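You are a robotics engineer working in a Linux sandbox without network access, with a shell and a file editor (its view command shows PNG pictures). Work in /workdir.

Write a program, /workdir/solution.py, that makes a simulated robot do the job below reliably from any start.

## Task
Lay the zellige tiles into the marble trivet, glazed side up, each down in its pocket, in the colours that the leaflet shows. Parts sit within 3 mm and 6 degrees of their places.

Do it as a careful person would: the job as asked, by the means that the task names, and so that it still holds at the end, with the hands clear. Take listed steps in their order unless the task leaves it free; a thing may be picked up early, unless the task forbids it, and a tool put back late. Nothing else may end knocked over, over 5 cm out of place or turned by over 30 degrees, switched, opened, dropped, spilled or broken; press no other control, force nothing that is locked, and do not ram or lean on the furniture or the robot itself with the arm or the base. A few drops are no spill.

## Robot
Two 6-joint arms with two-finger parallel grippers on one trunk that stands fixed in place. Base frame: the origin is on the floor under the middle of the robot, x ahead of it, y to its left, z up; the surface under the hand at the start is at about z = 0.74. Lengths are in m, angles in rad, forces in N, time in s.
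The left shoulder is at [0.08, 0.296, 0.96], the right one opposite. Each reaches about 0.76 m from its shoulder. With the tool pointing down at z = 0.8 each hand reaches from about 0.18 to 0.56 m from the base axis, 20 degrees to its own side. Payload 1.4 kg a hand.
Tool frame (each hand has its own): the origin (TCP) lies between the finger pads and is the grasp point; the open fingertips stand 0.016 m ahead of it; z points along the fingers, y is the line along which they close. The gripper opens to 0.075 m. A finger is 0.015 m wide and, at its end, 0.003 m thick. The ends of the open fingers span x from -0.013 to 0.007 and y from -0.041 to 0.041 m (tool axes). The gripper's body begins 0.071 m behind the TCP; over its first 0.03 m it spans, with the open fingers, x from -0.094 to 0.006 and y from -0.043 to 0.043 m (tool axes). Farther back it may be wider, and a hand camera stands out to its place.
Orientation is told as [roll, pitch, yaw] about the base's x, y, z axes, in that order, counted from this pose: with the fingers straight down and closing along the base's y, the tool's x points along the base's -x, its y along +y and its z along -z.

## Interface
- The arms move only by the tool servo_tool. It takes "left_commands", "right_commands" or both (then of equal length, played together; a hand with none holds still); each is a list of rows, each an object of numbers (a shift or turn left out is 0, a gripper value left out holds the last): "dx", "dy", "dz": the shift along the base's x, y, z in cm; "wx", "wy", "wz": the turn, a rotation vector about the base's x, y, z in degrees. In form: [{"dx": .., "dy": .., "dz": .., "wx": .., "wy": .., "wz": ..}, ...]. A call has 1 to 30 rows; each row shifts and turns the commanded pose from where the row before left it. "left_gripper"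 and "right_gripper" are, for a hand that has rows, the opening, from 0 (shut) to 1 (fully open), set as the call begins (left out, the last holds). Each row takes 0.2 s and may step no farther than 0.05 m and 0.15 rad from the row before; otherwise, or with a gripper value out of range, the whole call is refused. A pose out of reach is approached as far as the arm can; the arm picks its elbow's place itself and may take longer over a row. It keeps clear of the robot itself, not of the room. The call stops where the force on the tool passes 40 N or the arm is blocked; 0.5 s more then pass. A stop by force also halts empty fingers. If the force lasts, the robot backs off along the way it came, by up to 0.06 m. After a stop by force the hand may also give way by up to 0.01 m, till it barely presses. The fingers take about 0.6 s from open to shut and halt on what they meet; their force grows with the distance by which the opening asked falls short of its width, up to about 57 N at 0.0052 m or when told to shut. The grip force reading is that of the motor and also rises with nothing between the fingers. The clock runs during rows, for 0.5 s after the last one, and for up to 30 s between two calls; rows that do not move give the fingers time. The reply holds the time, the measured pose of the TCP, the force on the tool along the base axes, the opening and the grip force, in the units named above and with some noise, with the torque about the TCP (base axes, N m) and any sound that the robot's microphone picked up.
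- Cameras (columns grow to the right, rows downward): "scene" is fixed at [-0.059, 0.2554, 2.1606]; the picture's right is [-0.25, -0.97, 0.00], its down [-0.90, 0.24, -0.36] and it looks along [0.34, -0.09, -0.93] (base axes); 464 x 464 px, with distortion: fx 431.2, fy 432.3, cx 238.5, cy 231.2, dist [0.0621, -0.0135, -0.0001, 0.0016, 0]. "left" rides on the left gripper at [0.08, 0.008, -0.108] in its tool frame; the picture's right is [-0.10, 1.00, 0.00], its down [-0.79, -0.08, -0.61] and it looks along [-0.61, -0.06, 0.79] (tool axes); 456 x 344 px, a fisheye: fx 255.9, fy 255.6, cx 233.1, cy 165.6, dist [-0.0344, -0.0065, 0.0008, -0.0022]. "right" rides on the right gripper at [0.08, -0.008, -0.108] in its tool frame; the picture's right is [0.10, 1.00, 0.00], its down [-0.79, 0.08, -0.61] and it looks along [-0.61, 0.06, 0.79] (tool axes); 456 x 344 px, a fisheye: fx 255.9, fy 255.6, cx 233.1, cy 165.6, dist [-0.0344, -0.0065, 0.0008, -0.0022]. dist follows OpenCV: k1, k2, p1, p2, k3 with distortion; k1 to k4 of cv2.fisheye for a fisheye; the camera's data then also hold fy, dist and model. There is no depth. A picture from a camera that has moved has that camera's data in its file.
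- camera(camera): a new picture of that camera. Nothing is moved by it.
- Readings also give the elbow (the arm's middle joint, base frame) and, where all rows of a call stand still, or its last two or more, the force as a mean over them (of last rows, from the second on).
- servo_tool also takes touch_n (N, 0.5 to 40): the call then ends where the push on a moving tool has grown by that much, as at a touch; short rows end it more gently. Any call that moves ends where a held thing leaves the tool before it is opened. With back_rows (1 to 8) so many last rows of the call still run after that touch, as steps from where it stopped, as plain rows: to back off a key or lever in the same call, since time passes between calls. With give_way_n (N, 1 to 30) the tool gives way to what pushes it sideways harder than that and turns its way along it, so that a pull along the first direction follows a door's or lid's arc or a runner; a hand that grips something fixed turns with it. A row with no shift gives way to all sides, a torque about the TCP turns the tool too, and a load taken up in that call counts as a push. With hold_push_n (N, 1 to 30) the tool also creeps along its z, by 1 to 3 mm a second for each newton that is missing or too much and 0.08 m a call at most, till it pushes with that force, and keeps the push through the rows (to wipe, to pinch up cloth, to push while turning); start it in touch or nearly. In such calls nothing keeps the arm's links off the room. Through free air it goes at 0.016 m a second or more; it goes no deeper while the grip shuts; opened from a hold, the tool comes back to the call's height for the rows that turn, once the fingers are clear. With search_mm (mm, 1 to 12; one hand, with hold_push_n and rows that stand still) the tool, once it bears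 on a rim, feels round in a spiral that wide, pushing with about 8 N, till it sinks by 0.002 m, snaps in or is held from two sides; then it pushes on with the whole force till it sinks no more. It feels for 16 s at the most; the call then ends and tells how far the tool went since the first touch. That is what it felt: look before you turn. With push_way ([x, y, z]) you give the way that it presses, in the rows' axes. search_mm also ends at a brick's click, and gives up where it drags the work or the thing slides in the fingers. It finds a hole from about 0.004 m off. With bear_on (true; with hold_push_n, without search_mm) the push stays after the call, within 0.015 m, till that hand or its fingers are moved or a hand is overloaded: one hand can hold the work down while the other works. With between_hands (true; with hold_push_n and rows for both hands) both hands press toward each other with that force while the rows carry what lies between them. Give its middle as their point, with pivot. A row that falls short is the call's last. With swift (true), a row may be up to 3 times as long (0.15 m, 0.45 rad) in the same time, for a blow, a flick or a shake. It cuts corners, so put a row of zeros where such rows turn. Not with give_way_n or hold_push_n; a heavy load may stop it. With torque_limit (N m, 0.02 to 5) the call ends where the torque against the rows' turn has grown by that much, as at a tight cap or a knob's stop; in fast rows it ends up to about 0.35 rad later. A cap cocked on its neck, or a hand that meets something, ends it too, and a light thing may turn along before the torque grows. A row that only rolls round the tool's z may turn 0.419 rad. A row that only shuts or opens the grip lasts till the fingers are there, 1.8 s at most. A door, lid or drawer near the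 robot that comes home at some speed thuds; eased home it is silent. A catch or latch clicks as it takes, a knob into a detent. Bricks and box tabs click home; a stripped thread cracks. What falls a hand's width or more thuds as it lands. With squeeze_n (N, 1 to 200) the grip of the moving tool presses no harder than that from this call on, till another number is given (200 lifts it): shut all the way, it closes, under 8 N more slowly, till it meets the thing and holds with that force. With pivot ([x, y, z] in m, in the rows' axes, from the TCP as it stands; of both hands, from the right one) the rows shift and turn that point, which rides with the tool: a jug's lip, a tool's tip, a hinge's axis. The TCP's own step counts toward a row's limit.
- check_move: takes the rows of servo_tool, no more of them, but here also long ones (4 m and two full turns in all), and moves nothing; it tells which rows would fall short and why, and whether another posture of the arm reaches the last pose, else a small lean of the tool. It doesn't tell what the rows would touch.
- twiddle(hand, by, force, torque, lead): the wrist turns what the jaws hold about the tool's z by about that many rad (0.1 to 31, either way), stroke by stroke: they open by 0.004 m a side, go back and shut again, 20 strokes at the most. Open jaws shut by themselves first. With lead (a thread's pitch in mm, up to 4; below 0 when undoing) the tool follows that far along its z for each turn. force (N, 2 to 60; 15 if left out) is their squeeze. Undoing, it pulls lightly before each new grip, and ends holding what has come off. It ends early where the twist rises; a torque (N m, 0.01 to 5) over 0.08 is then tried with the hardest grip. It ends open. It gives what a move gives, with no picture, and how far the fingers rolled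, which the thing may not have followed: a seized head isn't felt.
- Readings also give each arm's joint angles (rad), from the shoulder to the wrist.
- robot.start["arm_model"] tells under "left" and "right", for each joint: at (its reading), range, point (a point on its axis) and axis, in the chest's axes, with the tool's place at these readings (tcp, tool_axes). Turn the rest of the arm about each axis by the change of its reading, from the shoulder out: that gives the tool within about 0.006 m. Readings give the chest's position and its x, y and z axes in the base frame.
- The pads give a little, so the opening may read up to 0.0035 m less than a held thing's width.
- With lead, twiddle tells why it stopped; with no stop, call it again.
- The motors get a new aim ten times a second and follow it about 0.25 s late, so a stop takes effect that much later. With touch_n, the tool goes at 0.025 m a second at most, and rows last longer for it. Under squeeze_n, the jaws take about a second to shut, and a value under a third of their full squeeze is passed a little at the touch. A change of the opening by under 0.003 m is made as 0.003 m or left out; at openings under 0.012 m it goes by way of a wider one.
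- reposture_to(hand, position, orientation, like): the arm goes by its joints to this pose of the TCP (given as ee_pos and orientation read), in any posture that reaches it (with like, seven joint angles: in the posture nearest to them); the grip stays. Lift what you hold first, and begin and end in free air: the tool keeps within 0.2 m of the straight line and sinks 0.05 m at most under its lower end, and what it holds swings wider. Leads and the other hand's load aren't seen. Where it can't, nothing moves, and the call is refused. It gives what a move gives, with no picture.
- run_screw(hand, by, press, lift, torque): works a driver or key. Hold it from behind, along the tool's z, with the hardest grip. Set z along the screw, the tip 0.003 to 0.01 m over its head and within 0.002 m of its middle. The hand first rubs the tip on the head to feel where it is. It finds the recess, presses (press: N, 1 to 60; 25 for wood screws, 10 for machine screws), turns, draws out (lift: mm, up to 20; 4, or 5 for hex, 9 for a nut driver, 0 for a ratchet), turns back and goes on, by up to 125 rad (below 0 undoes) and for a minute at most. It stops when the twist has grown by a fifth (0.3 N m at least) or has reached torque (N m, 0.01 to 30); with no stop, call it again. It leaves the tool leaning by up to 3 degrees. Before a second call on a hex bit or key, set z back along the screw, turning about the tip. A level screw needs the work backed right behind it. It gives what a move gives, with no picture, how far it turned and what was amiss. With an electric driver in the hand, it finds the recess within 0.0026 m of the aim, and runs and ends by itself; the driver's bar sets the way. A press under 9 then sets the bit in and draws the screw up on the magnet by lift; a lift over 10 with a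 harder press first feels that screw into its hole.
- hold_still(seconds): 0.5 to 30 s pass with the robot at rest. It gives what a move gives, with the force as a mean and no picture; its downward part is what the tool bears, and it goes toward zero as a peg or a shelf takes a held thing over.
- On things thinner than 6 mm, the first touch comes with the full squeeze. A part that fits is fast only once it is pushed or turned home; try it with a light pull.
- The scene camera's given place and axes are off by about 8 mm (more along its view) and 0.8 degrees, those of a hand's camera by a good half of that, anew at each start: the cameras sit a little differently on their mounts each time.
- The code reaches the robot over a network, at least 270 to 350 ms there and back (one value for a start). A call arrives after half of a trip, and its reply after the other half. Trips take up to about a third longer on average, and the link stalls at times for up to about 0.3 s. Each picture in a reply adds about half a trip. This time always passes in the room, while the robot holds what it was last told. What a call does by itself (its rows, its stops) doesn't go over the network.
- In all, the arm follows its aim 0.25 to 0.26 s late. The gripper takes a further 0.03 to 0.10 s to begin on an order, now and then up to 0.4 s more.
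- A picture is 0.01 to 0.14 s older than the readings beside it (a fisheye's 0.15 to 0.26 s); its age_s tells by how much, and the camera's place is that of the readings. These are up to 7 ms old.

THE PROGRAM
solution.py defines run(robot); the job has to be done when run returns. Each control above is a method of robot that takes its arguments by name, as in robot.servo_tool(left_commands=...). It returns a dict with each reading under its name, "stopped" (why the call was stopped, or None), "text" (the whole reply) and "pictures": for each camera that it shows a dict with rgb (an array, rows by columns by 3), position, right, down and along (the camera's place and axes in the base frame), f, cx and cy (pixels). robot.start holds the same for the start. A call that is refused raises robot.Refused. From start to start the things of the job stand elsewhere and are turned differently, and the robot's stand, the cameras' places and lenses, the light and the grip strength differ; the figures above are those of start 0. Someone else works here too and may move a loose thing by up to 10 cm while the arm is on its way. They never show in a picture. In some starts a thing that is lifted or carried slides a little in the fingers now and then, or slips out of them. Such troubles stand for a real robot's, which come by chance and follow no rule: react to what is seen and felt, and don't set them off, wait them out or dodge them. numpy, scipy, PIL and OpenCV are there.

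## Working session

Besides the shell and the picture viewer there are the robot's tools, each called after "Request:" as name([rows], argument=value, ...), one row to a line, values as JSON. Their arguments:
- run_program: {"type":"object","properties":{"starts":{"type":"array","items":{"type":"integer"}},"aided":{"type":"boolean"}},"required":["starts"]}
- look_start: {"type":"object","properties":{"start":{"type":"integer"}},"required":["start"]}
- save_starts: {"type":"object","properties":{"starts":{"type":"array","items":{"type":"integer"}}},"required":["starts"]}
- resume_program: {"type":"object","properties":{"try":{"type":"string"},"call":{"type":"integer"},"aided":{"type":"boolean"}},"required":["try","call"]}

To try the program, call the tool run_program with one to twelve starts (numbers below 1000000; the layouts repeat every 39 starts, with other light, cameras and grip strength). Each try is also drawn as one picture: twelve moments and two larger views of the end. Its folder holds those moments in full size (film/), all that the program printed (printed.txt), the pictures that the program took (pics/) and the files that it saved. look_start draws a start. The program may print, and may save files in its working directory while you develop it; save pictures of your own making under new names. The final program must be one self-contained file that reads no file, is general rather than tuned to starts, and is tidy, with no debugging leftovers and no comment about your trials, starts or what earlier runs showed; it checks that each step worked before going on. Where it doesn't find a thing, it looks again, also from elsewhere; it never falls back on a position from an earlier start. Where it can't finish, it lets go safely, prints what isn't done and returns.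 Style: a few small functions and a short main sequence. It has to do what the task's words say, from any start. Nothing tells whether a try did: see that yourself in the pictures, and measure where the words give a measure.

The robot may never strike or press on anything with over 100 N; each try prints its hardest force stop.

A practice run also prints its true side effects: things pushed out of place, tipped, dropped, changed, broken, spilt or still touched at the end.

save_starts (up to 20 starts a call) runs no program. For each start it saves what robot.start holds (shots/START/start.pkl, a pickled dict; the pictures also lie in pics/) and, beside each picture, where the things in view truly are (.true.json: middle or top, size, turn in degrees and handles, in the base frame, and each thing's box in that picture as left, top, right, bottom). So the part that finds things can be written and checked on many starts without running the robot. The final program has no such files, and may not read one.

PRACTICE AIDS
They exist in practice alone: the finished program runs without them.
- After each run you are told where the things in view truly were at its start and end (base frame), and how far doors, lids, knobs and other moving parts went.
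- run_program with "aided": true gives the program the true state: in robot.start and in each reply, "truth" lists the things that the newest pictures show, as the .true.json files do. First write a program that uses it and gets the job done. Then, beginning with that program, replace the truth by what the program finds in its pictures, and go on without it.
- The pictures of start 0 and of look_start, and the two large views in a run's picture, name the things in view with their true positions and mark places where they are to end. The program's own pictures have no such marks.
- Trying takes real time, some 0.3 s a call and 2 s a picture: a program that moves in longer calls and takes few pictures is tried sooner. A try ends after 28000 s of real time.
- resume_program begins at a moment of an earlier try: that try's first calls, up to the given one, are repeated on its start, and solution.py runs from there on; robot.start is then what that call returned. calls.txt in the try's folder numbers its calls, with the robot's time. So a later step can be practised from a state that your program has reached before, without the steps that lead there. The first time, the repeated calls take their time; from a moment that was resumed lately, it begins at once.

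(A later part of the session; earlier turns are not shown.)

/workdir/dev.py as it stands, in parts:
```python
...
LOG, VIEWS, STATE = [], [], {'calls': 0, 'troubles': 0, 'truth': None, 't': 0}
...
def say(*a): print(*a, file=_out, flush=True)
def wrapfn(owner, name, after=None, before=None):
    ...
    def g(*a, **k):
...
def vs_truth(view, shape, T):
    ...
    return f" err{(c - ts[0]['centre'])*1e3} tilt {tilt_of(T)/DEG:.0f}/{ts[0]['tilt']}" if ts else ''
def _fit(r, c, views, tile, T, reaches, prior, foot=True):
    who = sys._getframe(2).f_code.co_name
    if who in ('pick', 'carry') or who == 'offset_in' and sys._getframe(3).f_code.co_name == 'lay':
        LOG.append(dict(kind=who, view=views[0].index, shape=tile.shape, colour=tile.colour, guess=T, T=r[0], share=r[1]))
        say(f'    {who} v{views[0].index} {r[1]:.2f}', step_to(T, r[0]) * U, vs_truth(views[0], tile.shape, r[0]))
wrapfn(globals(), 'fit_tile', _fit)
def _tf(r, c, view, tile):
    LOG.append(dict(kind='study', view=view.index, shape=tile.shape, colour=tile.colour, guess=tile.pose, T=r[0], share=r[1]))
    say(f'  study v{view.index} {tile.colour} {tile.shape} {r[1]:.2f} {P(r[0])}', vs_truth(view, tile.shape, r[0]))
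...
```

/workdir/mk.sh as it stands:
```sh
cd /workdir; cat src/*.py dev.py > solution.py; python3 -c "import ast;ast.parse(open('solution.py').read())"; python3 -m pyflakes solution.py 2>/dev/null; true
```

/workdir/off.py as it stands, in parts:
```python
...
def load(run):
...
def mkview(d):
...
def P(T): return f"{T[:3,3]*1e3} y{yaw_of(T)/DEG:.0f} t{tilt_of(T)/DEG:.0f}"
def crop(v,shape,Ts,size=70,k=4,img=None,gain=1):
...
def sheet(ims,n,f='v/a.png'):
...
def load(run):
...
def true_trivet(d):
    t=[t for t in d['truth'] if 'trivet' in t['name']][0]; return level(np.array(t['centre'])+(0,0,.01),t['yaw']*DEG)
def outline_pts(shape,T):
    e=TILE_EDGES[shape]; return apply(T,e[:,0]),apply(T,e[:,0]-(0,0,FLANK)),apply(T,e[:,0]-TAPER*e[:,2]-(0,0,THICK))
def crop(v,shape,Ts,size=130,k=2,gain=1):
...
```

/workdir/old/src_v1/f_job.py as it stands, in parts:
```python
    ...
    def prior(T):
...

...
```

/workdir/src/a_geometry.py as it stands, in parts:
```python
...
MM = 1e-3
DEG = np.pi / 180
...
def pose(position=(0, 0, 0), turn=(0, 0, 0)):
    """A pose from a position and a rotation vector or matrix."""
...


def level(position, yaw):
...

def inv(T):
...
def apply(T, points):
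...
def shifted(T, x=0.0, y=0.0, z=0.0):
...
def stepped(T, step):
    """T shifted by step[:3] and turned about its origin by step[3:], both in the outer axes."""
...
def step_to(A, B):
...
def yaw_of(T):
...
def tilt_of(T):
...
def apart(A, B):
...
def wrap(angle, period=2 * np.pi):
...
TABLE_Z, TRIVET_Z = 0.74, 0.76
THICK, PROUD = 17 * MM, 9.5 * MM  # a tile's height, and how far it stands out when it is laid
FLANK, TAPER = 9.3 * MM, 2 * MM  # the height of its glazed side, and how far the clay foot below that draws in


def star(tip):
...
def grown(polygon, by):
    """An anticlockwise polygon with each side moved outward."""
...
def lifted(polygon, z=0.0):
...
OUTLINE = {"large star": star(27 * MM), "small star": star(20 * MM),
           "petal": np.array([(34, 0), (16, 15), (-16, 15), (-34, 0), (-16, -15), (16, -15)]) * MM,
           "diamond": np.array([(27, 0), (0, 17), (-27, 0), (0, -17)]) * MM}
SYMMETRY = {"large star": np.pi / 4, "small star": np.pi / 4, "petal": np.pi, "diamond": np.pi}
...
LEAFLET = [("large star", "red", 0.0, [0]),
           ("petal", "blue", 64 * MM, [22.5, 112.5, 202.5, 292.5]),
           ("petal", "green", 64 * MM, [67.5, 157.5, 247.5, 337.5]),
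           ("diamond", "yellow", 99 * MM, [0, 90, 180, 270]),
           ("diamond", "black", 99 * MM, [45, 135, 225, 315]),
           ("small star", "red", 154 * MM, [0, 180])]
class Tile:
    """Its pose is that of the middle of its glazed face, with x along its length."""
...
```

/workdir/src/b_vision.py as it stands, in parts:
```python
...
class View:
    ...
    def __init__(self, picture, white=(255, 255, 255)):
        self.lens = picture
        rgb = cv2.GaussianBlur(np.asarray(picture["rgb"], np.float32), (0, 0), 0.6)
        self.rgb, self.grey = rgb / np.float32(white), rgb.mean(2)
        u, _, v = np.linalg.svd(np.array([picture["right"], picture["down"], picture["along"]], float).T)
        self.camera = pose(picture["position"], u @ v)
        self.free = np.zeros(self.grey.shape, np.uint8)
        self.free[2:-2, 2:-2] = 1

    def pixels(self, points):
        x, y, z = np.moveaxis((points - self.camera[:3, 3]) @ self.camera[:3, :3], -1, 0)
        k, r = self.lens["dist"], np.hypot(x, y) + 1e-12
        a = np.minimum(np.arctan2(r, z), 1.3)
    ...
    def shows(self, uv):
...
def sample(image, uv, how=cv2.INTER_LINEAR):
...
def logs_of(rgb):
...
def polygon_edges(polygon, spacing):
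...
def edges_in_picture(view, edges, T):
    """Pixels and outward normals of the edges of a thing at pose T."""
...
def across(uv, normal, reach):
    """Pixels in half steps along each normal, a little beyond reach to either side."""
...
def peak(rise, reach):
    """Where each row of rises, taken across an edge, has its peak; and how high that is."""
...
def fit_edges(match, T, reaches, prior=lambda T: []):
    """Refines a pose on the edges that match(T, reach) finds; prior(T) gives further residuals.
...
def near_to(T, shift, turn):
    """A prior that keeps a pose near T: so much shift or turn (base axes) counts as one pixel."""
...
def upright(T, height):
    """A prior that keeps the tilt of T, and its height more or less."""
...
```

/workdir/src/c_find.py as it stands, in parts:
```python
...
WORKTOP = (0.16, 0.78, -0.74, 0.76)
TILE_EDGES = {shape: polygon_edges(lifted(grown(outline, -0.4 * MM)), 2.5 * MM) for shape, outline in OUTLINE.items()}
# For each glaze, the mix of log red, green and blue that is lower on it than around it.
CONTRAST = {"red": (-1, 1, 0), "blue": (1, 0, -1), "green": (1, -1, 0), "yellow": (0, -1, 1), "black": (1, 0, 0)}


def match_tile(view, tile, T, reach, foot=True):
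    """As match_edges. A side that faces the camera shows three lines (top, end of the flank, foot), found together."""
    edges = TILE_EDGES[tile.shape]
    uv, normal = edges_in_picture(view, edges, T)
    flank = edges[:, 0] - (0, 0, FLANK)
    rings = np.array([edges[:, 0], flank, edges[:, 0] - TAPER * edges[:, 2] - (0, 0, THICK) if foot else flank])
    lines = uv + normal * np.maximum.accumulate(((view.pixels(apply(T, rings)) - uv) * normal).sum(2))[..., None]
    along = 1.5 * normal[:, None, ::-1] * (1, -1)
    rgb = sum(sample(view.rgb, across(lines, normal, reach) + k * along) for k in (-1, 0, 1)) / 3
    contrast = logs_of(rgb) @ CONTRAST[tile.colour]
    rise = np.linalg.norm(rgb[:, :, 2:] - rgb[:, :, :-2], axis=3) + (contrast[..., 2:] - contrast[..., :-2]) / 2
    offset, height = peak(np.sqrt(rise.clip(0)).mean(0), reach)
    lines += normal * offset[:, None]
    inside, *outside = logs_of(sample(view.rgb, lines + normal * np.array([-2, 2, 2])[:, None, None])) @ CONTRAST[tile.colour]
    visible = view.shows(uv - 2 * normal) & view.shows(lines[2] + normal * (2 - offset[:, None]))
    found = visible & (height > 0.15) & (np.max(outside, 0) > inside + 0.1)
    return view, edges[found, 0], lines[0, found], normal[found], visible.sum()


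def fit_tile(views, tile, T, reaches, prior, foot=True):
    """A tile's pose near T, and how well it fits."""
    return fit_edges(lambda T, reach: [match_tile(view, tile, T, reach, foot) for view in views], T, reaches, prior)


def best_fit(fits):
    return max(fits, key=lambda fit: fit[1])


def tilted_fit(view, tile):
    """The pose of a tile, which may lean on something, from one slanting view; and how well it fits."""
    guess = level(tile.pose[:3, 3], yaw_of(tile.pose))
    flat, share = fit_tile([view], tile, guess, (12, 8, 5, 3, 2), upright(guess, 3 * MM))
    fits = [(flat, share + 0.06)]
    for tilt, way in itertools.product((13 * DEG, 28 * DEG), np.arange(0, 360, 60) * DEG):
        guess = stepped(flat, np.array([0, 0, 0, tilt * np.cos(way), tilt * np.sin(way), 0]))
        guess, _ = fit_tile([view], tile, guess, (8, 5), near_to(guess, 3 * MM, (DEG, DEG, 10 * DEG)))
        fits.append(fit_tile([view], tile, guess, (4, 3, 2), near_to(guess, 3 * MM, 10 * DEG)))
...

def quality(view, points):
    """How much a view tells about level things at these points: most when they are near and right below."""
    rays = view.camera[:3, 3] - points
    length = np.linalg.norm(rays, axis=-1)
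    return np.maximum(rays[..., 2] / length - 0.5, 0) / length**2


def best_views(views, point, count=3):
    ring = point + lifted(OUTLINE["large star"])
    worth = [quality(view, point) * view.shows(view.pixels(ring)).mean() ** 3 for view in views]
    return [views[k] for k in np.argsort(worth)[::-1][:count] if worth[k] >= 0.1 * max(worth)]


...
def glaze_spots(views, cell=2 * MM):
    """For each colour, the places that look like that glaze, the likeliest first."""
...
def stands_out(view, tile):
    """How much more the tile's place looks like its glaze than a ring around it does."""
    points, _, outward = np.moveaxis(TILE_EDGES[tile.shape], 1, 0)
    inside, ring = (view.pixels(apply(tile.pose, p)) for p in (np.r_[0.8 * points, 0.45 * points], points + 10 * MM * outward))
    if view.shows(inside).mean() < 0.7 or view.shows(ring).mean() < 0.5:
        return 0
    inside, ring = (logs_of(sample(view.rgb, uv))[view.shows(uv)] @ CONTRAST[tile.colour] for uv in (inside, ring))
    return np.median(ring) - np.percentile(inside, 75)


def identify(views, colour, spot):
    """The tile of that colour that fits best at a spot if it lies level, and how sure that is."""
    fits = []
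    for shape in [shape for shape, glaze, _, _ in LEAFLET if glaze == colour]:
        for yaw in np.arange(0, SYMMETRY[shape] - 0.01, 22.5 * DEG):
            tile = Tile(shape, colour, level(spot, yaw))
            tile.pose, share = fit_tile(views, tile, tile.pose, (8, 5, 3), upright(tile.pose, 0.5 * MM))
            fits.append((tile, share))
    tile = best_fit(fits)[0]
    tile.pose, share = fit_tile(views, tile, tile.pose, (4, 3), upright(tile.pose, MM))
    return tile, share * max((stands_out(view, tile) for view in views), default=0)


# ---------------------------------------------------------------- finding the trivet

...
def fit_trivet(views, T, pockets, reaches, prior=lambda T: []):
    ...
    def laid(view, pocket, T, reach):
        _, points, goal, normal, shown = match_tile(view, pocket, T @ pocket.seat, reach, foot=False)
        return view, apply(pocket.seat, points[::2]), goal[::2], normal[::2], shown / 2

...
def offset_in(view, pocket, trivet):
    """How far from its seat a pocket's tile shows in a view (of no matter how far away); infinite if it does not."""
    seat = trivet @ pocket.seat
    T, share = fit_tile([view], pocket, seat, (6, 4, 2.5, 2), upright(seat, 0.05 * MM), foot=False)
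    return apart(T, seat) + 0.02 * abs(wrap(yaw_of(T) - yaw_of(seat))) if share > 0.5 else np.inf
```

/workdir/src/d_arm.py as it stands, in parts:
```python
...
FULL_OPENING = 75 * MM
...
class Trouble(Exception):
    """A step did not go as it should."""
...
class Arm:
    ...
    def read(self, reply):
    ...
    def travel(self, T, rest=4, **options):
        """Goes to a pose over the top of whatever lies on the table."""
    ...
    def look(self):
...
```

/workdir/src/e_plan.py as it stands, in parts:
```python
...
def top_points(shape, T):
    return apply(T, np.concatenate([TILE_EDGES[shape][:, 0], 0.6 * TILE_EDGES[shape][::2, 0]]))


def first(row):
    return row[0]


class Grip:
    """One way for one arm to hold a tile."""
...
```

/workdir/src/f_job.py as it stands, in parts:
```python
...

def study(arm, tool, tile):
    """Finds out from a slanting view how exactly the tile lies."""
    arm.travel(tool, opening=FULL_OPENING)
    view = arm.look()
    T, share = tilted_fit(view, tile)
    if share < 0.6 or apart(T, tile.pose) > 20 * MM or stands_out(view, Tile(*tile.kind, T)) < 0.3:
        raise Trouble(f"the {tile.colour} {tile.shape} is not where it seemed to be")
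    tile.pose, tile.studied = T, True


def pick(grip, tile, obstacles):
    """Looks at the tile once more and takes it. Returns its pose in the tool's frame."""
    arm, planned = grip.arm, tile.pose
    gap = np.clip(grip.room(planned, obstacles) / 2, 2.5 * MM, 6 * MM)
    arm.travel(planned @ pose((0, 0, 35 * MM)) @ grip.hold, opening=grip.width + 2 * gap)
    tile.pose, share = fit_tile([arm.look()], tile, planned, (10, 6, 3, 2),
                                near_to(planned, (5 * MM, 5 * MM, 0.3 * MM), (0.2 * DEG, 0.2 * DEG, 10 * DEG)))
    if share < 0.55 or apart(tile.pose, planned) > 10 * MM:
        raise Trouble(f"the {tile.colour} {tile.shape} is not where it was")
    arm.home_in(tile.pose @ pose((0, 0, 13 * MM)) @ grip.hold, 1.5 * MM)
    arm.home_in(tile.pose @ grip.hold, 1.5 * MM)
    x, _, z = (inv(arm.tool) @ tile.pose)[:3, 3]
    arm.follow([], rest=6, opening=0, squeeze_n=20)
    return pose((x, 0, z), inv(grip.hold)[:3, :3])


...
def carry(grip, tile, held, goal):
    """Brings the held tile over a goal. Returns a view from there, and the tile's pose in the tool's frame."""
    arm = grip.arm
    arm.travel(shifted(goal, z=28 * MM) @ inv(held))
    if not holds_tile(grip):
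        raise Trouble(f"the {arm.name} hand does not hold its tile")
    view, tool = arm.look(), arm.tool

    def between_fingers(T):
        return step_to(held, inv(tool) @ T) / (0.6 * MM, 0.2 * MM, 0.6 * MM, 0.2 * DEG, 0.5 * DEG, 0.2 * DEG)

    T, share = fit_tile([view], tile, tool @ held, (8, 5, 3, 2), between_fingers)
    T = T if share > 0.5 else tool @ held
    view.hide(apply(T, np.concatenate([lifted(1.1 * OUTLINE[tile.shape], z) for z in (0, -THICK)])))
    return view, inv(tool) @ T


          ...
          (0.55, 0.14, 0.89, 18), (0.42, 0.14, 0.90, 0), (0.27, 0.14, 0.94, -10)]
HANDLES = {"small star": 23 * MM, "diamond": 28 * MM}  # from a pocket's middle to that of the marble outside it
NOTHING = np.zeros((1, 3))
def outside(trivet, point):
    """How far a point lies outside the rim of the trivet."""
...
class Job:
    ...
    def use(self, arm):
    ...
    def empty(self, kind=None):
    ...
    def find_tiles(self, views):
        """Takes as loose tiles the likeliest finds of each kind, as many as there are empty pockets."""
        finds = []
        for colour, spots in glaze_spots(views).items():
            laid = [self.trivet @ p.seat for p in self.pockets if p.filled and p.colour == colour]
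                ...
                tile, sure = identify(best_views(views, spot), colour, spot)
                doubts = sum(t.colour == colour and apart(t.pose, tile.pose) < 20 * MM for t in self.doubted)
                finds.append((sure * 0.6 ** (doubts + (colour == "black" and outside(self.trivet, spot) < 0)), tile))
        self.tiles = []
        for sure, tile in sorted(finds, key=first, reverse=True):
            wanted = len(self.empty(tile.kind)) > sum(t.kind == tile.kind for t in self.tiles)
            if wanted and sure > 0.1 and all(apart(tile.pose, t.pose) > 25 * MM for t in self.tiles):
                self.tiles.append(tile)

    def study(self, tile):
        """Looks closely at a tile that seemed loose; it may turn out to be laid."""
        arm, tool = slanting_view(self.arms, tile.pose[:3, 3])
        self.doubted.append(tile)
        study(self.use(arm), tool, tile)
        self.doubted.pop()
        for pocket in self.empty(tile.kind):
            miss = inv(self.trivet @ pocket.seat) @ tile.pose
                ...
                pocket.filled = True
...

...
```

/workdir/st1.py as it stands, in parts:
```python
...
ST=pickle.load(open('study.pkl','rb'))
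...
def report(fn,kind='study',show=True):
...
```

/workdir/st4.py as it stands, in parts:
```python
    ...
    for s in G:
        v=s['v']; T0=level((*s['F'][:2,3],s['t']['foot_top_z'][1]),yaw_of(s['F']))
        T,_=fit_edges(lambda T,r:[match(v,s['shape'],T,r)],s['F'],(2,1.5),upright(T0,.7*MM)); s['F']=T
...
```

```bash
cd /workdir && cp -r src old/src_v2 && python3 - <<'E'
p='src/a_geometry.py'; s=open(p).read()
s=s.replace('''FLANK, TAPER = 9.3 * MM, 2 * MM  # the height of its glazed side, and how far the clay foot below that draws in
''','''# The lines round a tile, as inset and depth: its top, the end of the glaze, where the foot draws in, its bottom.
PROFILE = np.array([(0.45, 0), (0, 9.4), (0, 12.5), (3.1, 17)]) * MM
''')
open(p,'w').write(s)

p='src/b_vision.py'; s=open(p).read()
s=s.replace('''        self.free[2:-2, 2:-2] = 1
''','''        self.free[2:-2, 2:-2] = 1
        slopes = cv2.Scharr(logs_of(self.rgb), -1, 1, 0) / 32 + 1j * cv2.Scharr(logs_of(self.rgb), -1, 0, 1) / 32
        grain = -(slopes**2).sum(2) / ((abs(slopes) ** 2).sum(2) + 0.035**2)
        self.grain = np.float32(np.dstack([grain.real, grain.imag]))  # edges as doubled angles; strong ones of length 1
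''')
open(p,'w').write(s)

p='src/c_find.py'; s=open(p).read()
a=s.index('TILE_EDGES = '); b=s.index('def quality(')
s=s[:a]+'''# For each glaze, the mix of log red, green and blue that is lower on it than around it.
CONTRAST = {"red": (-1, 1, 0), "blue": (1, 0, -1), "green": (1, -1, 0), "yellow": (0, -1, 1), "black": (1, 0, 0)}
TILE_LINES = {shape: [polygon_edges(lifted(grown(outline, -inset), -depth), 3 * MM) for inset, depth in PROFILE]
              for shape, outline in OUTLINE.items()}
TILTS = [tilt * DEG * np.array([0, 0, 0, np.cos(way), np.sin(way), 0]) for tilt, count in ((11, 6), (22, 12), (33, 16))
         for way in np.arange(count) * 2 * np.pi / count]


def lines_in_sight(view, shape, T, foot=True):
    """Those of a tile's edges that the camera sees."""
    top, glaze, waist, bottom = TILE_LINES[shape]

    def facing(edges, slope=0.0):
        rays = apply(inv(T), view.camera[:3, 3]) - edges[:, 0]
        share = (rays * (edges[:, 2] - (0, 0, slope))).sum(1) / np.linalg.norm(rays, axis=1)
        if "star" not in shape:
            return share
        x, y, _ = (edges[:, 0] - 0.6 * rays * edges[:, 0, 2:] / rays[:, 2:]).T
        behind = np.hypot(x, y) * np.cos(abs(wrap(np.arctan2(y, x), np.pi / 4)) - np.pi / 4) < 0.73 * OUTLINE[shape][0, 0]
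        return np.where(behind, 0, share)

    return np.concatenate([top, glaze[facing(glaze) > 0.12], waist[foot & (facing(waist) > 0.4) & (facing(waist, 0.7) < 0)],
                           bottom[foot & (facing(bottom, 0.7) > 0)]])


def line_match(view, shape, T, foot=True, grain=None, shifts=np.zeros((1, 2))):
    """The length of a tile's edges in the picture, and how much of it the picture bears out at each of some shifts."""
    edges = lines_in_sight(view, shape, T, foot)
    uv, ahead = view.pixels(apply(T, np.array([edges[:, 0], edges[:, 0] + 3 * MM * edges[:, 1]])))
    way = (ahead - uv) @ (1, 1j) * view.shows(uv) + 1e-9
    seen, wanted = sample(view.grain if grain is None else grain, uv + shifts[:, None]), way**2 / abs(way)
    return abs(way).sum(), seen[..., 0] @ wanted.real + seen[..., 1] @ wanted.imag


def match_tile(view, shape, T, reach, foot=True):
    """As match_edges, for changes of colour of any kind."""
    edges = lines_in_sight(view, shape, T, foot)
    uv, normal = edges_in_picture(view, edges, T)
    along = 1.5 * normal[:, None, ::-1] * (1, -1)
    logs = logs_of(sum(sample(view.rgb, across(uv, normal, reach) + k * along) for k in (-1, 0, 1)) / 3)
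    offset, change = peak(np.linalg.norm(logs[:, 2:] - logs[:, :-2], axis=2), reach)
    visible = view.shows(uv + 2 * normal) & view.shows(uv - 2 * normal)
    found = visible & (change > 0.03)
    return view, edges[found, 0], (uv + normal * offset[:, None])[found], normal[found], visible.sum()


def search_tile(view, shape, guesses, reach, prior, foot=True, tries=3):
    """Shifts each guess by up to reach pixels to where it fits best, and refines the best ones, held by prior(guess).

    Returns the best pose, how much speaks for it, and how clearly its edges show (0 to 1)."""
    shifts, grain = np.mgrid[-reach:reach + 1:2, -reach:reach + 1:2].reshape(2, -1).T, cv2.GaussianBlur(view.grain, (0, 0), 1.2)
    starts, fits = [], []
    for T in guesses:
        length, shown = line_match(view, shape, T, foot, grain, shifts)
        uv = view.pixels(T[:3, 3] + [(0, 0, 0), (MM, 0, 0), (0, MM, 0)])
        starts.append((shown.max() - 0.3 * length, shifted(T, *MM * np.linalg.solve((uv[1:] - uv[0]).T, shifts[shown.argmax()]))))
    for _, T in sorted(starts, key=first, reverse=True)[:tries]:
        T, _ = fit_edges(lambda T, reach: [match_tile(view, shape, T, reach, foot)], T, (4, 3, 2, 1.5), prior(T))
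        length, (shown,) = line_match(view, shape, T, foot)
        fits.append((T, shown - 0.3 * length, shown / length))
    return best_fit(fits)


def best_fit(fits):
    return max(fits, key=lambda fit: fit[1])


def first(row):
    return row[0]


def tilted_fit(view, tile):
    """The pose of a tile, which may lean on something, from one slanting view; and how clearly it shows."""
    guesses = [level(tile.pose[:3, 3], yaw_of(tile.pose) + turn * DEG) for turn in (-10, 0, 10)]
    flat = search_tile(view, tile.shape, guesses, 26, lambda T: upright(T, 4 * MM))
    tilted = search_tile(view, tile.shape, [stepped(T, tilt) for T in guesses for tilt in TILTS], 26,
                         lambda T: near_to(T, 4 * MM, 10 * DEG), tries=5)
    return (tilted if tilted[1] > 1.04 * flat[1] and 6.5 * DEG < tilt_of(tilted[0]) < 45 * DEG else flat)[::2]


'''+s[b:]
s=s.replace("np.moveaxis(TILE_EDGES[tile.shape], 1, 0)","np.moveaxis(TILE_LINES[tile.shape][0], 1, 0)")
a=s.index('    fits = []\n    for shape in [shape for'); b=s.index('# ---------------------------------------------------------------- finding the trivet')
s=s[:a]+'''    finds = [(None, 0)]
    for view in views:
        fits = [(shape, *search_tile(view, shape, [level(spot, yaw) for yaw in np.arange(0, SYMMETRY[shape], 15 * DEG)], 10,
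                                     lambda T: upright(T, MM), tries=2)) for shape, glaze, _, _ in LEAFLET if glaze == colour]
        shape, T, _, clear = max(fits, key=lambda fit: fit[2])
        tile = Tile(shape, colour, T)
        finds.append((tile, max(clear, 0) * stands_out(view, tile)))
    return best_fit(finds)


'''+s[b:]
s=s.replace("match_tile(view, pocket, T @ pocket.seat, reach, foot=False)","match_tile(view, pocket.shape, T @ pocket.seat, reach, foot=False)")
a=s.index('    T, share = fit_tile([view], pocket, seat')
s=s[:a]+'''    T, _, clear = search_tile(view, pocket.shape, [seat], 8, lambda T: upright(T, 0.05 * MM), foot=False)
    return apart(T, seat) + 0.02 * abs(wrap(yaw_of(T) - yaw_of(seat))) if clear > 0.35 else np.inf
'''
open(p,'w').write(s)
p='src/e_plan.py'; s=open(p).read()
s=s.replace('''def first(row):
    return row[0]


''','')
s=s.replace('''    return apply(T, np.concatenate([TILE_EDGES[shape][:, 0], 0.6 * TILE_EDGES[shape][::2, 0]]))''','''    rim = TILE_LINES[shape][0][:, 0]
    return apply(T, np.r_[rim, 0.6 * rim[::2]])''')
open(p,'w').write(s)
s=open('off.py').read(); a=s.index('def outline_pts'); s=s[:a]+'''def crop(v,shape,Ts,size=130,k=2,gain=1,foot=True):
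    c=v.pixels(apply(Ts[0],(0,0,-.006))); img=np.float32(v.lens['rgb'])*gain
    M=np.array([[k,0,k*(size/2-c[0])],[0,k,k*(size/2-c[1])]]); im=cv2.warpAffine(np.clip(img,0,255).astype(np.uint8),M,(size*k,size*k),flags=cv2.INTER_CUBIC)
    for T,col in zip(Ts,[(0,255,255),(255,0,255),(255,255,255)]):
        for p in (v.pixels(apply(T,lines_in_sight(v,shape,T,foot)[:,0]))-c+size/2)*k: cv2.circle(im,(int(round(p[0])),int(round(p[1]))),k//3,col,-1)
    return im
'''
open('off.py','w').write(s)
E
cat > st6.py <<'E'
from st1 import *
report(lambda s:tilted_fit(s['v'],Tile(s['shape'],s['colour'],level((*s['guess'][:2,3],.761),yaw_of(s['guess'])))))
for i,s in enumerate(ST):
    if s['kind']=='pre': s['S']=ST[i-1]['F']
for zs in (.3,1,4):
    def pre(s): return search_tile(s['v'],s['shape'],[s['S']],16,lambda T:near_to(T,(5*MM,5*MM,zs*MM),(.2*DEG,.2*DEG,10*DEG)))[::2]
    report(pre,'pre',zs==1)
    D=np.array([step_to(s['S'],s['F'])*U for s in ST if s['kind']=='pre' and s['sh']>.3]); print('  vs study',D.mean(0),D.std(0),abs(D).max(0))
E
python3 st6.py
cat > sv4.py <<'E'
from off import *
import glob,time
S=pickle.load(open('surv.pkl','rb')); rows={}
for r in sorted(glob.glob('runs/019_*')):
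    L,V=load(r[5:]); S[r[5:]]=[V[i] for i in [l for l in L if l['kind']=='survey'][0]['views']]
t0=time.time()
for run,ds in S.items():
    vs=[mkview(d) for d in ds]; sp=glaze_spots(vs); W=true_trivet([d for d in ds if any('trivet' in t['name'] for t in d['truth'])][0])
    for c,spots in sp.items():
        n={'red':3}.get(c,4); cand=[]
        for s in [s for s in spots if s[0]<.72][:24]:
            on=outside(W,s)<0; tile,sure=identify(best_views(vs,s),c,s)
            if tile: cand.append((sure*(.6 if on and c=='black' else 1),on,s,tile.shape))
        cand.sort(key=lambda r:-r[0])
        rows.setdefault(c,[]).append(' '.join(('| ' if i==n else '')+f"{'T' if on else ''}{f*100:.0f}"+(sh[0] if c=='red' else '') for i,(f,on,s,sh) in enumerate(cand[:n+1]) if i>=n-2 or c=='red'))
for c in rows: print(c,' ;; '.join(rows[c]))
print(time.time()-t0)
E
python3 sv4.py
```

```text
18s level n=107 tilt pct [0.  0.  6.8] share [68.7 77.6 85.6] z [-3.9 -0.8  0.6  1.9  3.8] yaw [0.8 1.9 7.6]
  bad: ['24yel:0/86/-3', '113gre:0/87/4', '117yel:0/83/3', '120yel:0/81/4', '159yel:7/87/1', '184bla:0/90/-4']
  tilted: 7yel:10>10/78/1 9blu:8>0/73/5 30blu:15>16/88/-1 34yel:19>20/82/-1 75blu:22>22/87/1 94blu:11>10/86/1 97yel:24>25/78/-1 115blu:20>20/83/1 133blu:10>11/93/1 145blu:36>33/91/-3 177yel:25>21/83/-2
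  other: 13reds:0/74/4 22blad:0/84/5 25grep:0/91/5 26reds:0/82/4 40reds:0/74/4 49blad:0/87/2 54reds:0/50/3 70blad:0/78/5 71reds:0/77/5 81grep:0/84/6 83reds:0/65/4 91blad:41/47/0 98reds:0/70/2 107blad:26/64/2 110grep:0/86/5 111reds:38/67/0 127blad:0/74/-2 128reds:0/76/4 139grep:0/90/4 140reds:0/75/3 142blad:31/25/4 157reds:0/76/5 166grep:0/87/7 167reds:0/75/6 169blad:0/86/7 186reds:0/68/5 196blad:0/84/7 198grep:0/89/7 199reds:0/69/5 214reds:0/77/4 224blad:0/89/5 226grep:0/91/5 229reds:0/74/4
1s level n=50 tilt pct [0. 0. 0.] share [74.  81.3 89.5] z [-3.8 -1.1  0.6  1.9  3.8] yaw [0.5 1.4 2.1]
  vs study [-1.4  0.5 -0.  -0.   0.   0.2] [1.6 1.7 0.  0.  0.  1.2] [5.2 4.7 0.1 0.  0.  2.8]
1s level n=50 tilt pct [0. 0. 0.] share [73.9 82.3 89.8] z [-3.3 -1.4  0.3  1.9  4.1] yaw [0.5 1.2 1.7]
  bad: ['114gre:0/86/4', '121yel:0/85/4', '185bla:0/77/-3']
  tilted: 8yel:10>10/82/1 10blu:8>0/78/5 31blu:15>16/92/-1 35yel:19>20/88/-1 76blu:22>22/92/1 95blu:11>10/87/1 116blu:20>20/78/1 134blu:10>11/89/1 146blu:36>33/73/-2 178yel:25>21/86/-3
  other: 14reds:0/82/4 23blad:0/94/5 41reds:0/83/4 50blad:0/82/3 55reds:0/76/4 72reds:0/84/5 82grep:0/89/7 84reds:0/87/4 99reds:0/74/3 108blad:26/70/2 129reds:0/86/5 141reds:0/89/3 158reds:0/82/6 168reds:0/80/5 187reds:0/85/5 197blad:0/95/6 200reds:0/12/5 215reds:0/81/5 225blad:0/96/5 230reds:0/85/4
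  vs study [-1.4  0.4 -0.1 -0.   0.   0.2] [1.6 1.7 0.5 0.  0.  1.3] [5.6 4.7 1.5 0.  0.  3.9]
1s level n=50 tilt pct [0. 0. 0.] share [74.1 83.5 90.7] z [-4.5 -2.8 -0.   2.6  5.3] yaw [0.4 1.2 1.5]
  vs study [-1.4  0.4 -0.3 -0.   0.   0.2] [2.  1.9 1.9 0.  0.  1.2] [8.3 4.9 5.1 0.  0.  3.1]
red 88l 63s 62s ;; 79l 68s 60s ;; 85s 73l 68s ;; 85s 83s 62l | 0s ;; 75s 70s 57l | 0s ;; 58s 58l 41s ;; 66s 59s 57l ;; 83s 82s 75l | 0s ;; 70s 61s 56l | 0l ;; 85l 78s 76s ;; 86s 70l 64s ;; 88s 85s 59l | 0s ;; 74s 70s 58l | 0s ;; 89s 82s 62l | 0l ;; 88l 62s 61s ;; 71s 57l 56s | 0s ;; 86s 84s 75l
blue 101 96 | 4 ;; 104 91 ;; 92 60 | 0 ;; 76 73 | 1 ;; 95 80 | 2 ;; 94 82 | 2 ;; 81 80 | 4 ;; 90 78 | 1 ;; 100 95 | 0 ;; 93 93 | 3 ;; 91 66 | 1 ;; 76 66 | 13 ;; 92 78 | 1 ;; 87 57 ;; 100 93 | 8 ;; 82 81 | 9 ;; 90 77 | 0
green 65 50 | 0 ;; 63 57 ;; 57 55 | 0 ;; 64 54 | 1 ;; 61 59 ;; 65 63 ;; 66 64 ;; 68 57 | 1 ;; 61 55 | 0 ;; 55 53 | 4 ;; 56 56 ;; 66 54 | 11 ;; 61 54 ;; 63 59 | 2 ;; 64 49 | 0 ;; 66 65 | 0 ;; 70 53 | 13
yellow 96 78 | 4 ;; 90 90 | 2 ;; 91 65 ;; 99 98 | 2 ;; 88 85 | 2 ;; 85 67 ;; 92 58 ;; 97 20 | 3 ;; 94 87 | 3 ;; 106 75 ;; 91 68 ;; 100 98 | 1 ;; 84 80 | 3 ;; 93 85 | 2 ;; 98 77 | 4 ;; 92 45 ;; 96 11 | 3
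black 93 76 | T27 ;; 100 99 | T38 ;; 82 56 | T28 ;; 61 34 | T26 ;; 80 74 | T33 ;; 102 93 | T32 ;; 90 79 | T28 ;; 90 56 | T28 ;; 97 92 | T33 ;; 92 83 | T26 ;; 84 57 | T28 ;; 66 32 | T27 ;; 84 74 | T34 ;; 80 54 | T33 ;; 93 73 | T28 ;; 90 74 | T29 ;; 87 54 | T30
48.78522706031799
```

```bash
cd /workdir && python3 - <<'E'
from st1 import *
ims=[]
for i in (111,54,199,200,9,159,91,184):
    s=ST[i]
    if s['kind']=='pre': s['F']=search_tile(s['v'],s['shape'],[ST[i-1]['F']],16,lambda T:upright(T,.5*MM))[0]
    else: s['F']=tilted_fit(s['v'],Tile(s['shape'],s['colour'],level((*s['guess'][:2,3],.761),yaw_of(s['guess']))))[0]
    print(i,P(s['guess']),P(s['F']),s['run'])
    ims.append(crop(s['v'],s['shape'],[s['F']],116,3,1.6))
sheet(ims,4)
E
```

```text
111 [ 442.8 -362.8  761.3] y-11 t0 [ 414.7 -366.8  760.3] y-7 t38 019_start21
54 [ 374.8 -471.1  761.1] y8 t0 [ 377.9 -475.1  763.4] y11 t0 019_start11
199 [ 384.  -580.7  758.3] y-5 t0 [ 385.7 -584.8  765.1] y-4 t0 019_start31
200 [ 384.  -580.7  758.3] y-5 t0 [ 389.5 -589.1  765.1] y-1 t0 019_start31
9 [378.6 270.9 759.8] y-180 t0 [372.5 271.3 765.2] y178 t0 019_start10
159 [ 464.8 -354.9  759.5] y105 t0 [ 464.4 -354.4  765.4] y95 t7 019_start28
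91 [517.8 476.3 757.6] y98 t0 [549.7 495.9 760.3] y98 t41 019_start21
184 [407.2 175.2 762. ] y157 t0 [414.5 171.6 760.6] y158 t0 019_start31
```

View /workdir/v/a.png

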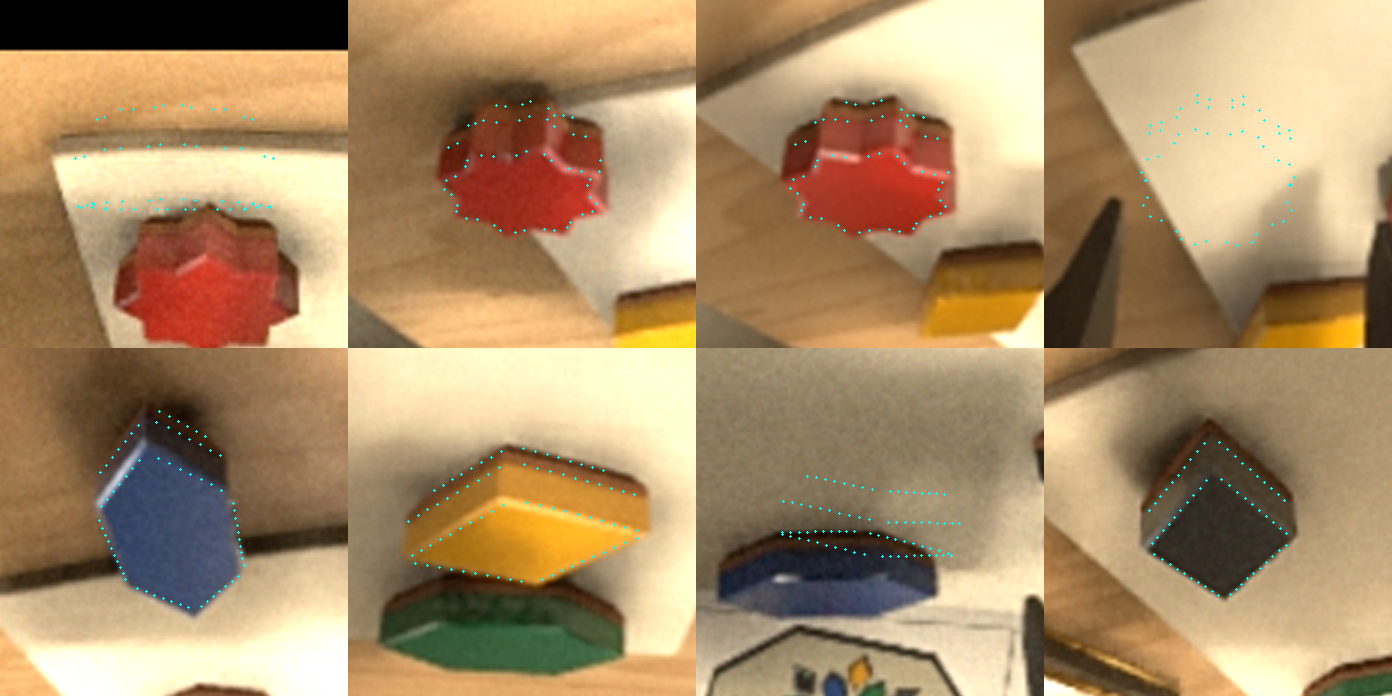

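```bash
cd /workdir && python3 - <<'E'
p='src/c_find.py'; s=open(p).read()
s=s.replace('''    tilted = search_tile(view, tile.shape, [stepped(T, tilt) for T in guesses for tilt in TILTS], 26,
                         lambda T: near_to(T, 4 * MM, 10 * DEG), tries=5)
''','''    ray = (view.camera - tile.pose)[:3, 3]
    guesses = [stepped(T, tilt) for T in guesses for tilt in TILTS]
    tilted = search_tile(view, tile.shape, [T for T in guesses if T[:3, 2] @ ray > 0.25 * np.linalg.norm(ray)], 26,
                         lambda T: near_to(T, 4 * MM, 10 * DEG), tries=5)
''')
open(p,'w').write(s)
p='src/f_job.py'; s=open(p).read()
a=s.index('def study(arm'); b=s.index('def pick(')
s=s[:a]+s[b:]
s=s.replace('''    tile.pose, share = fit_tile([arm.look()], tile, planned, (10, 6, 3, 2),
                                near_to(planned, (5 * MM, 5 * MM, 0.3 * MM), (0.2 * DEG, 0.2 * DEG, 10 * DEG)))
    if share < 0.55 or apart(tile.pose, planned) > 10 * MM:
''','''    tile.pose, _, clear = search_tile(arm.look(), tile.shape, [planned], 16,
                                      lambda T: near_to(T, (5 * MM, 5 * MM, MM), (0.2 * DEG, 0.2 * DEG, 10 * DEG)))
    if clear < 0.5 or apart(tile.pose, planned) > 12 * MM:
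''')
s=s.replace('''    T, share = fit_tile([view], tile, tool @ held, (8, 5, 3, 2), between_fingers)
    T = T if share > 0.5 else tool @ held
''','''    T, _, clear = search_tile(view, tile.shape, [tool @ held], 10, lambda T: between_fingers)
    T = T if clear > 0.4 else tool @ held
''')
s=s.replace('''        self.doubted.append(tile)
        study(self.use(arm), tool, tile)
        self.doubted.pop()
''','''        self.use(arm).travel(tool, opening=FULL_OPENING)
        T, clear = tilted_fit(arm.look(), tile)
        sunk = outside(self.trivet, T[:3, 3]) < 0 and T[2, 3] < TRIVET_Z + 5 * MM
        if clear < 0.45 or sunk or apart(T, tile.pose) > 25 * MM:
            self.doubted.append(tile)
            raise Trouble(f"the {tile.colour} {tile.shape} is not where it seemed to be")
        tile.pose, tile.studied = T, True
''')
s=s.replace('''                doubts = sum(t.colour == colour and apart(t.pose, tile.pose) < 20 * MM for t in self.doubted)''','''                doubts = sum(t.colour == colour and apart(t.pose, pose(spot)) < 20 * MM for t in self.doubted)''')
s=s.replace('''            wanted = len(self.empty(tile.kind)) > sum(t.kind == tile.kind for t in self.tiles)
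            if wanted and sure > 0.1 and all(apart(tile.pose, t.pose) > 25 * MM for t in self.tiles):
''','''            wanted = sure > 0.1 and len(self.empty(tile.kind)) > sum(t.kind == tile.kind for t in self.tiles)
            if wanted and all(apart(tile.pose, t.pose) > 25 * MM for t in self.tiles):
''')
open(p,'w').write(s)
s=open('dev.py').read()
a=s.index('def _fit('); b=s.index('def _tf(')
s=s[:a]+'''def _fit(r, c, view, shape, guesses, *a, **k):
    who = sys._getframe(2).f_code.co_name; T = guesses[0]
    if who in ('pick', 'carry') or who == 'offset_in' and sys._getframe(3).f_code.co_name == 'lay':
        LOG.append(dict(kind=who, view=view.index, shape=shape, guess=T, T=r[0], share=r[2]))
        say(f'    {who} v{view.index} {r[2]:.2f}', step_to(T, r[0]) * U, vs_truth(view, shape, r[0]))
wrapfn(globals(), 'search_tile', _fit)
'''+s[b:]
open('dev.py','w').write(s)
E
python3 - <<'E'
import os; os.chdir('/workdir')
from st1 import *
import off,lib
report(lambda s:tilted_fit(s['v'],Tile(s['shape'],s['colour'],level((*s['guess'][:2,3],.761),yaw_of(s['guess'])))))
for shape,R in (('small star',(19.5,20,20.5,21,21.5)),('large star',(26,26.5,27,27.5,28))):
  for r in R:
    OUTLINE[shape]=star(r*MM); TILE_LINES[shape]=[polygon_edges(lifted(grown(OUTLINE[shape], -i), -d), 3 * MM) for i,d in PROFILE]
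    o=[search_tile(s['v'],shape,[level((*s['F'][:2,3],.765 if not s['t'] else s['t']['foot_top_z'][1]),yaw_of(s['F']))],10,lambda T:upright(T,.05*MM))[2] for s in ST if s['shape']==shape and s['kind']=='study' and s['F'][2,3]>.755]
    print(shape,r,np.median(o).round(3),np.mean(o).round(3))
E
sh mk.sh
```

```text
15s level n=107 tilt pct [0.  0.  6.8] share [68.7 77.6 85.6] z [-3.9 -0.8  0.6  1.9  3.8] yaw [0.8 1.9 7.6]
  bad: ['24yel:0/86/-3', '113gre:0/87/4', '117yel:0/83/3', '120yel:0/81/4', '159yel:7/87/1', '184bla:0/90/-4']
  tilted: 7yel:10>10/78/1 9blu:8>0/73/5 30blu:15>16/88/-1 34yel:19>20/82/-1 75blu:22>22/87/1 94blu:11>10/86/1 97yel:24>25/78/-1 115blu:20>20/83/1 133blu:10>11/93/1 145blu:36>33/91/-3 177yel:25>21/83/-2
  other: 13reds:0/74/4 22blad:0/84/5 25grep:0/91/5 26reds:0/82/4 40reds:0/74/4 49blad:0/87/2 54reds:0/50/3 70blad:0/78/5 71reds:0/77/5 81grep:0/84/6 83reds:0/65/4 91blad:30/49/-1 98reds:0/70/2 107blad:26/64/2 110grep:0/86/5 111reds:0/67/4 127blad:0/74/-2 128reds:0/76/4 139grep:0/90/4 140reds:0/75/3 142blad:18/16/3 157reds:0/76/5 166grep:0/87/7 167reds:0/75/6 169blad:0/86/7 186reds:0/68/5 196blad:0/84/7 198grep:0/89/7 199reds:0/69/5 214reds:0/77/4 224blad:0/89/5 226grep:0/91/5 229reds:0/74/4
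small star 19.5 0.723 0.675
small star 20 0.748 0.724
small star 20.5 0.739 0.728
small star 21 0.705 0.695
small star 21.5 0.663 0.626
large star 26 0.738 0.746
large star 26.5 0.767 0.763
large star 27 0.784 0.774
large star 27.5 0.759 0.758
large star 28 0.716 0.697
```

Request:
run_program(starts=[3], aided=true)

```text
start 3: the program ran to its end; ended at 1496 s after 616 calls; force stops 0; side effects: none; picture: runs/020_start3/film.png
truly, at the start (base frame, m): marble trivet middle [0.51, 0.03, 0.75], turned -78.0 degrees; large star tile middle [0.468, 0.383, 0.756], turned 166.0 degrees; petal tile middle [0.399, 0.517, 0.756], turned 133.0 degrees; diamond tile middle [0.366, 0.425, 0.756], turned 31.0 degrees; petal tile middle [0.533, 0.5, 0.756], turned -90.0 degrees; diamond tile middle [0.533, -0.34, 0.756], turned -87.0 degrees; petal tile middle [0.278, 0.362, 0.748], turned 70.0 degrees; diamond tile middle [0.465, -0.24, 0.756], turned -87.0 degrees; petal tile middle [0.533, 0.3, 0.756], turned -93.0 degrees; diamond tile middle [0.479, 0.476, 0.756], turned -85.0 degrees; petal tile middle [0.465, -0.34, 0.756], turned -93.0 degrees; diamond tile middle [0.444, -0.463, 0.756], turned -176.0 degrees; petal tile middle [0.533, -0.24, 0.756], turned -90.0 degrees; diamond tile middle [0.428, 0.282, 0.756], turned -28.0 degrees; petal tile middle [0.295, -0.275, 0.748], turned 114.0 degrees; diamond tile middle [0.533, 0.4, 0.756], turned -87.0 degrees
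truly, at the end (base frame, m): marble trivet middle [0.51, 0.03, 0.75], turned -78.0 degrees; large star tile middle [0.51, 0.029, 0.761], turned 147.0 degrees; petal tile middle [0.474, 0.082, 0.761], turned 124.0 degrees; diamond tile middle [0.489, 0.127, 0.761], turned -78.0 degrees; petal tile middle [0.573, 0.019, 0.761], turned 170.0 degrees; diamond tile middle [0.533, -0.34, 0.756], turned -87.0 degrees; petal tile middle [0.545, -0.022, 0.764], turned -55.0 degrees; diamond tile middle [0.412, 0.009, 0.761], turned 12.0 degrees; petal tile middle [0.522, 0.092, 0.761], turned 79.0 degrees; diamond tile middle [0.479, 0.476, 0.756], turned -85.0 degrees; petal tile middle [0.562, 0.066, 0.761], turned 34.0 degrees; diamond tile middle [0.526, -0.069, 0.769], turned -78.0 degrees; petal tile middle [0.499, -0.034, 0.761], turned -101.0 degrees; diamond tile middle [0.428, 0.282, 0.756], turned -28.0 degrees; petal tile middle [0.457, -0.006, 0.761], turned -146.0 degrees; diamond tile middle [0.533, 0.4, 0.756], turned -87.0 degrees
Looking again: something is in the way of the left hand
Looking again: the yellow diamond at 90 degrees does not lie in its pocket
Looking again: something is in the way of the right hand
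Looking again: something is in the way of the right hand
Looking again: the yellow diamond at 180 degrees does not lie in its pocket
n _ti
    if STATE['troubles'] > MAX_TROUBLES: raise RuntimeError('too many troubles')
                                         ^^^^^^^^^^^^^^^^^^^^^^^^^^^^^^^^^^^^^^^
RuntimeError: too many troubles
```

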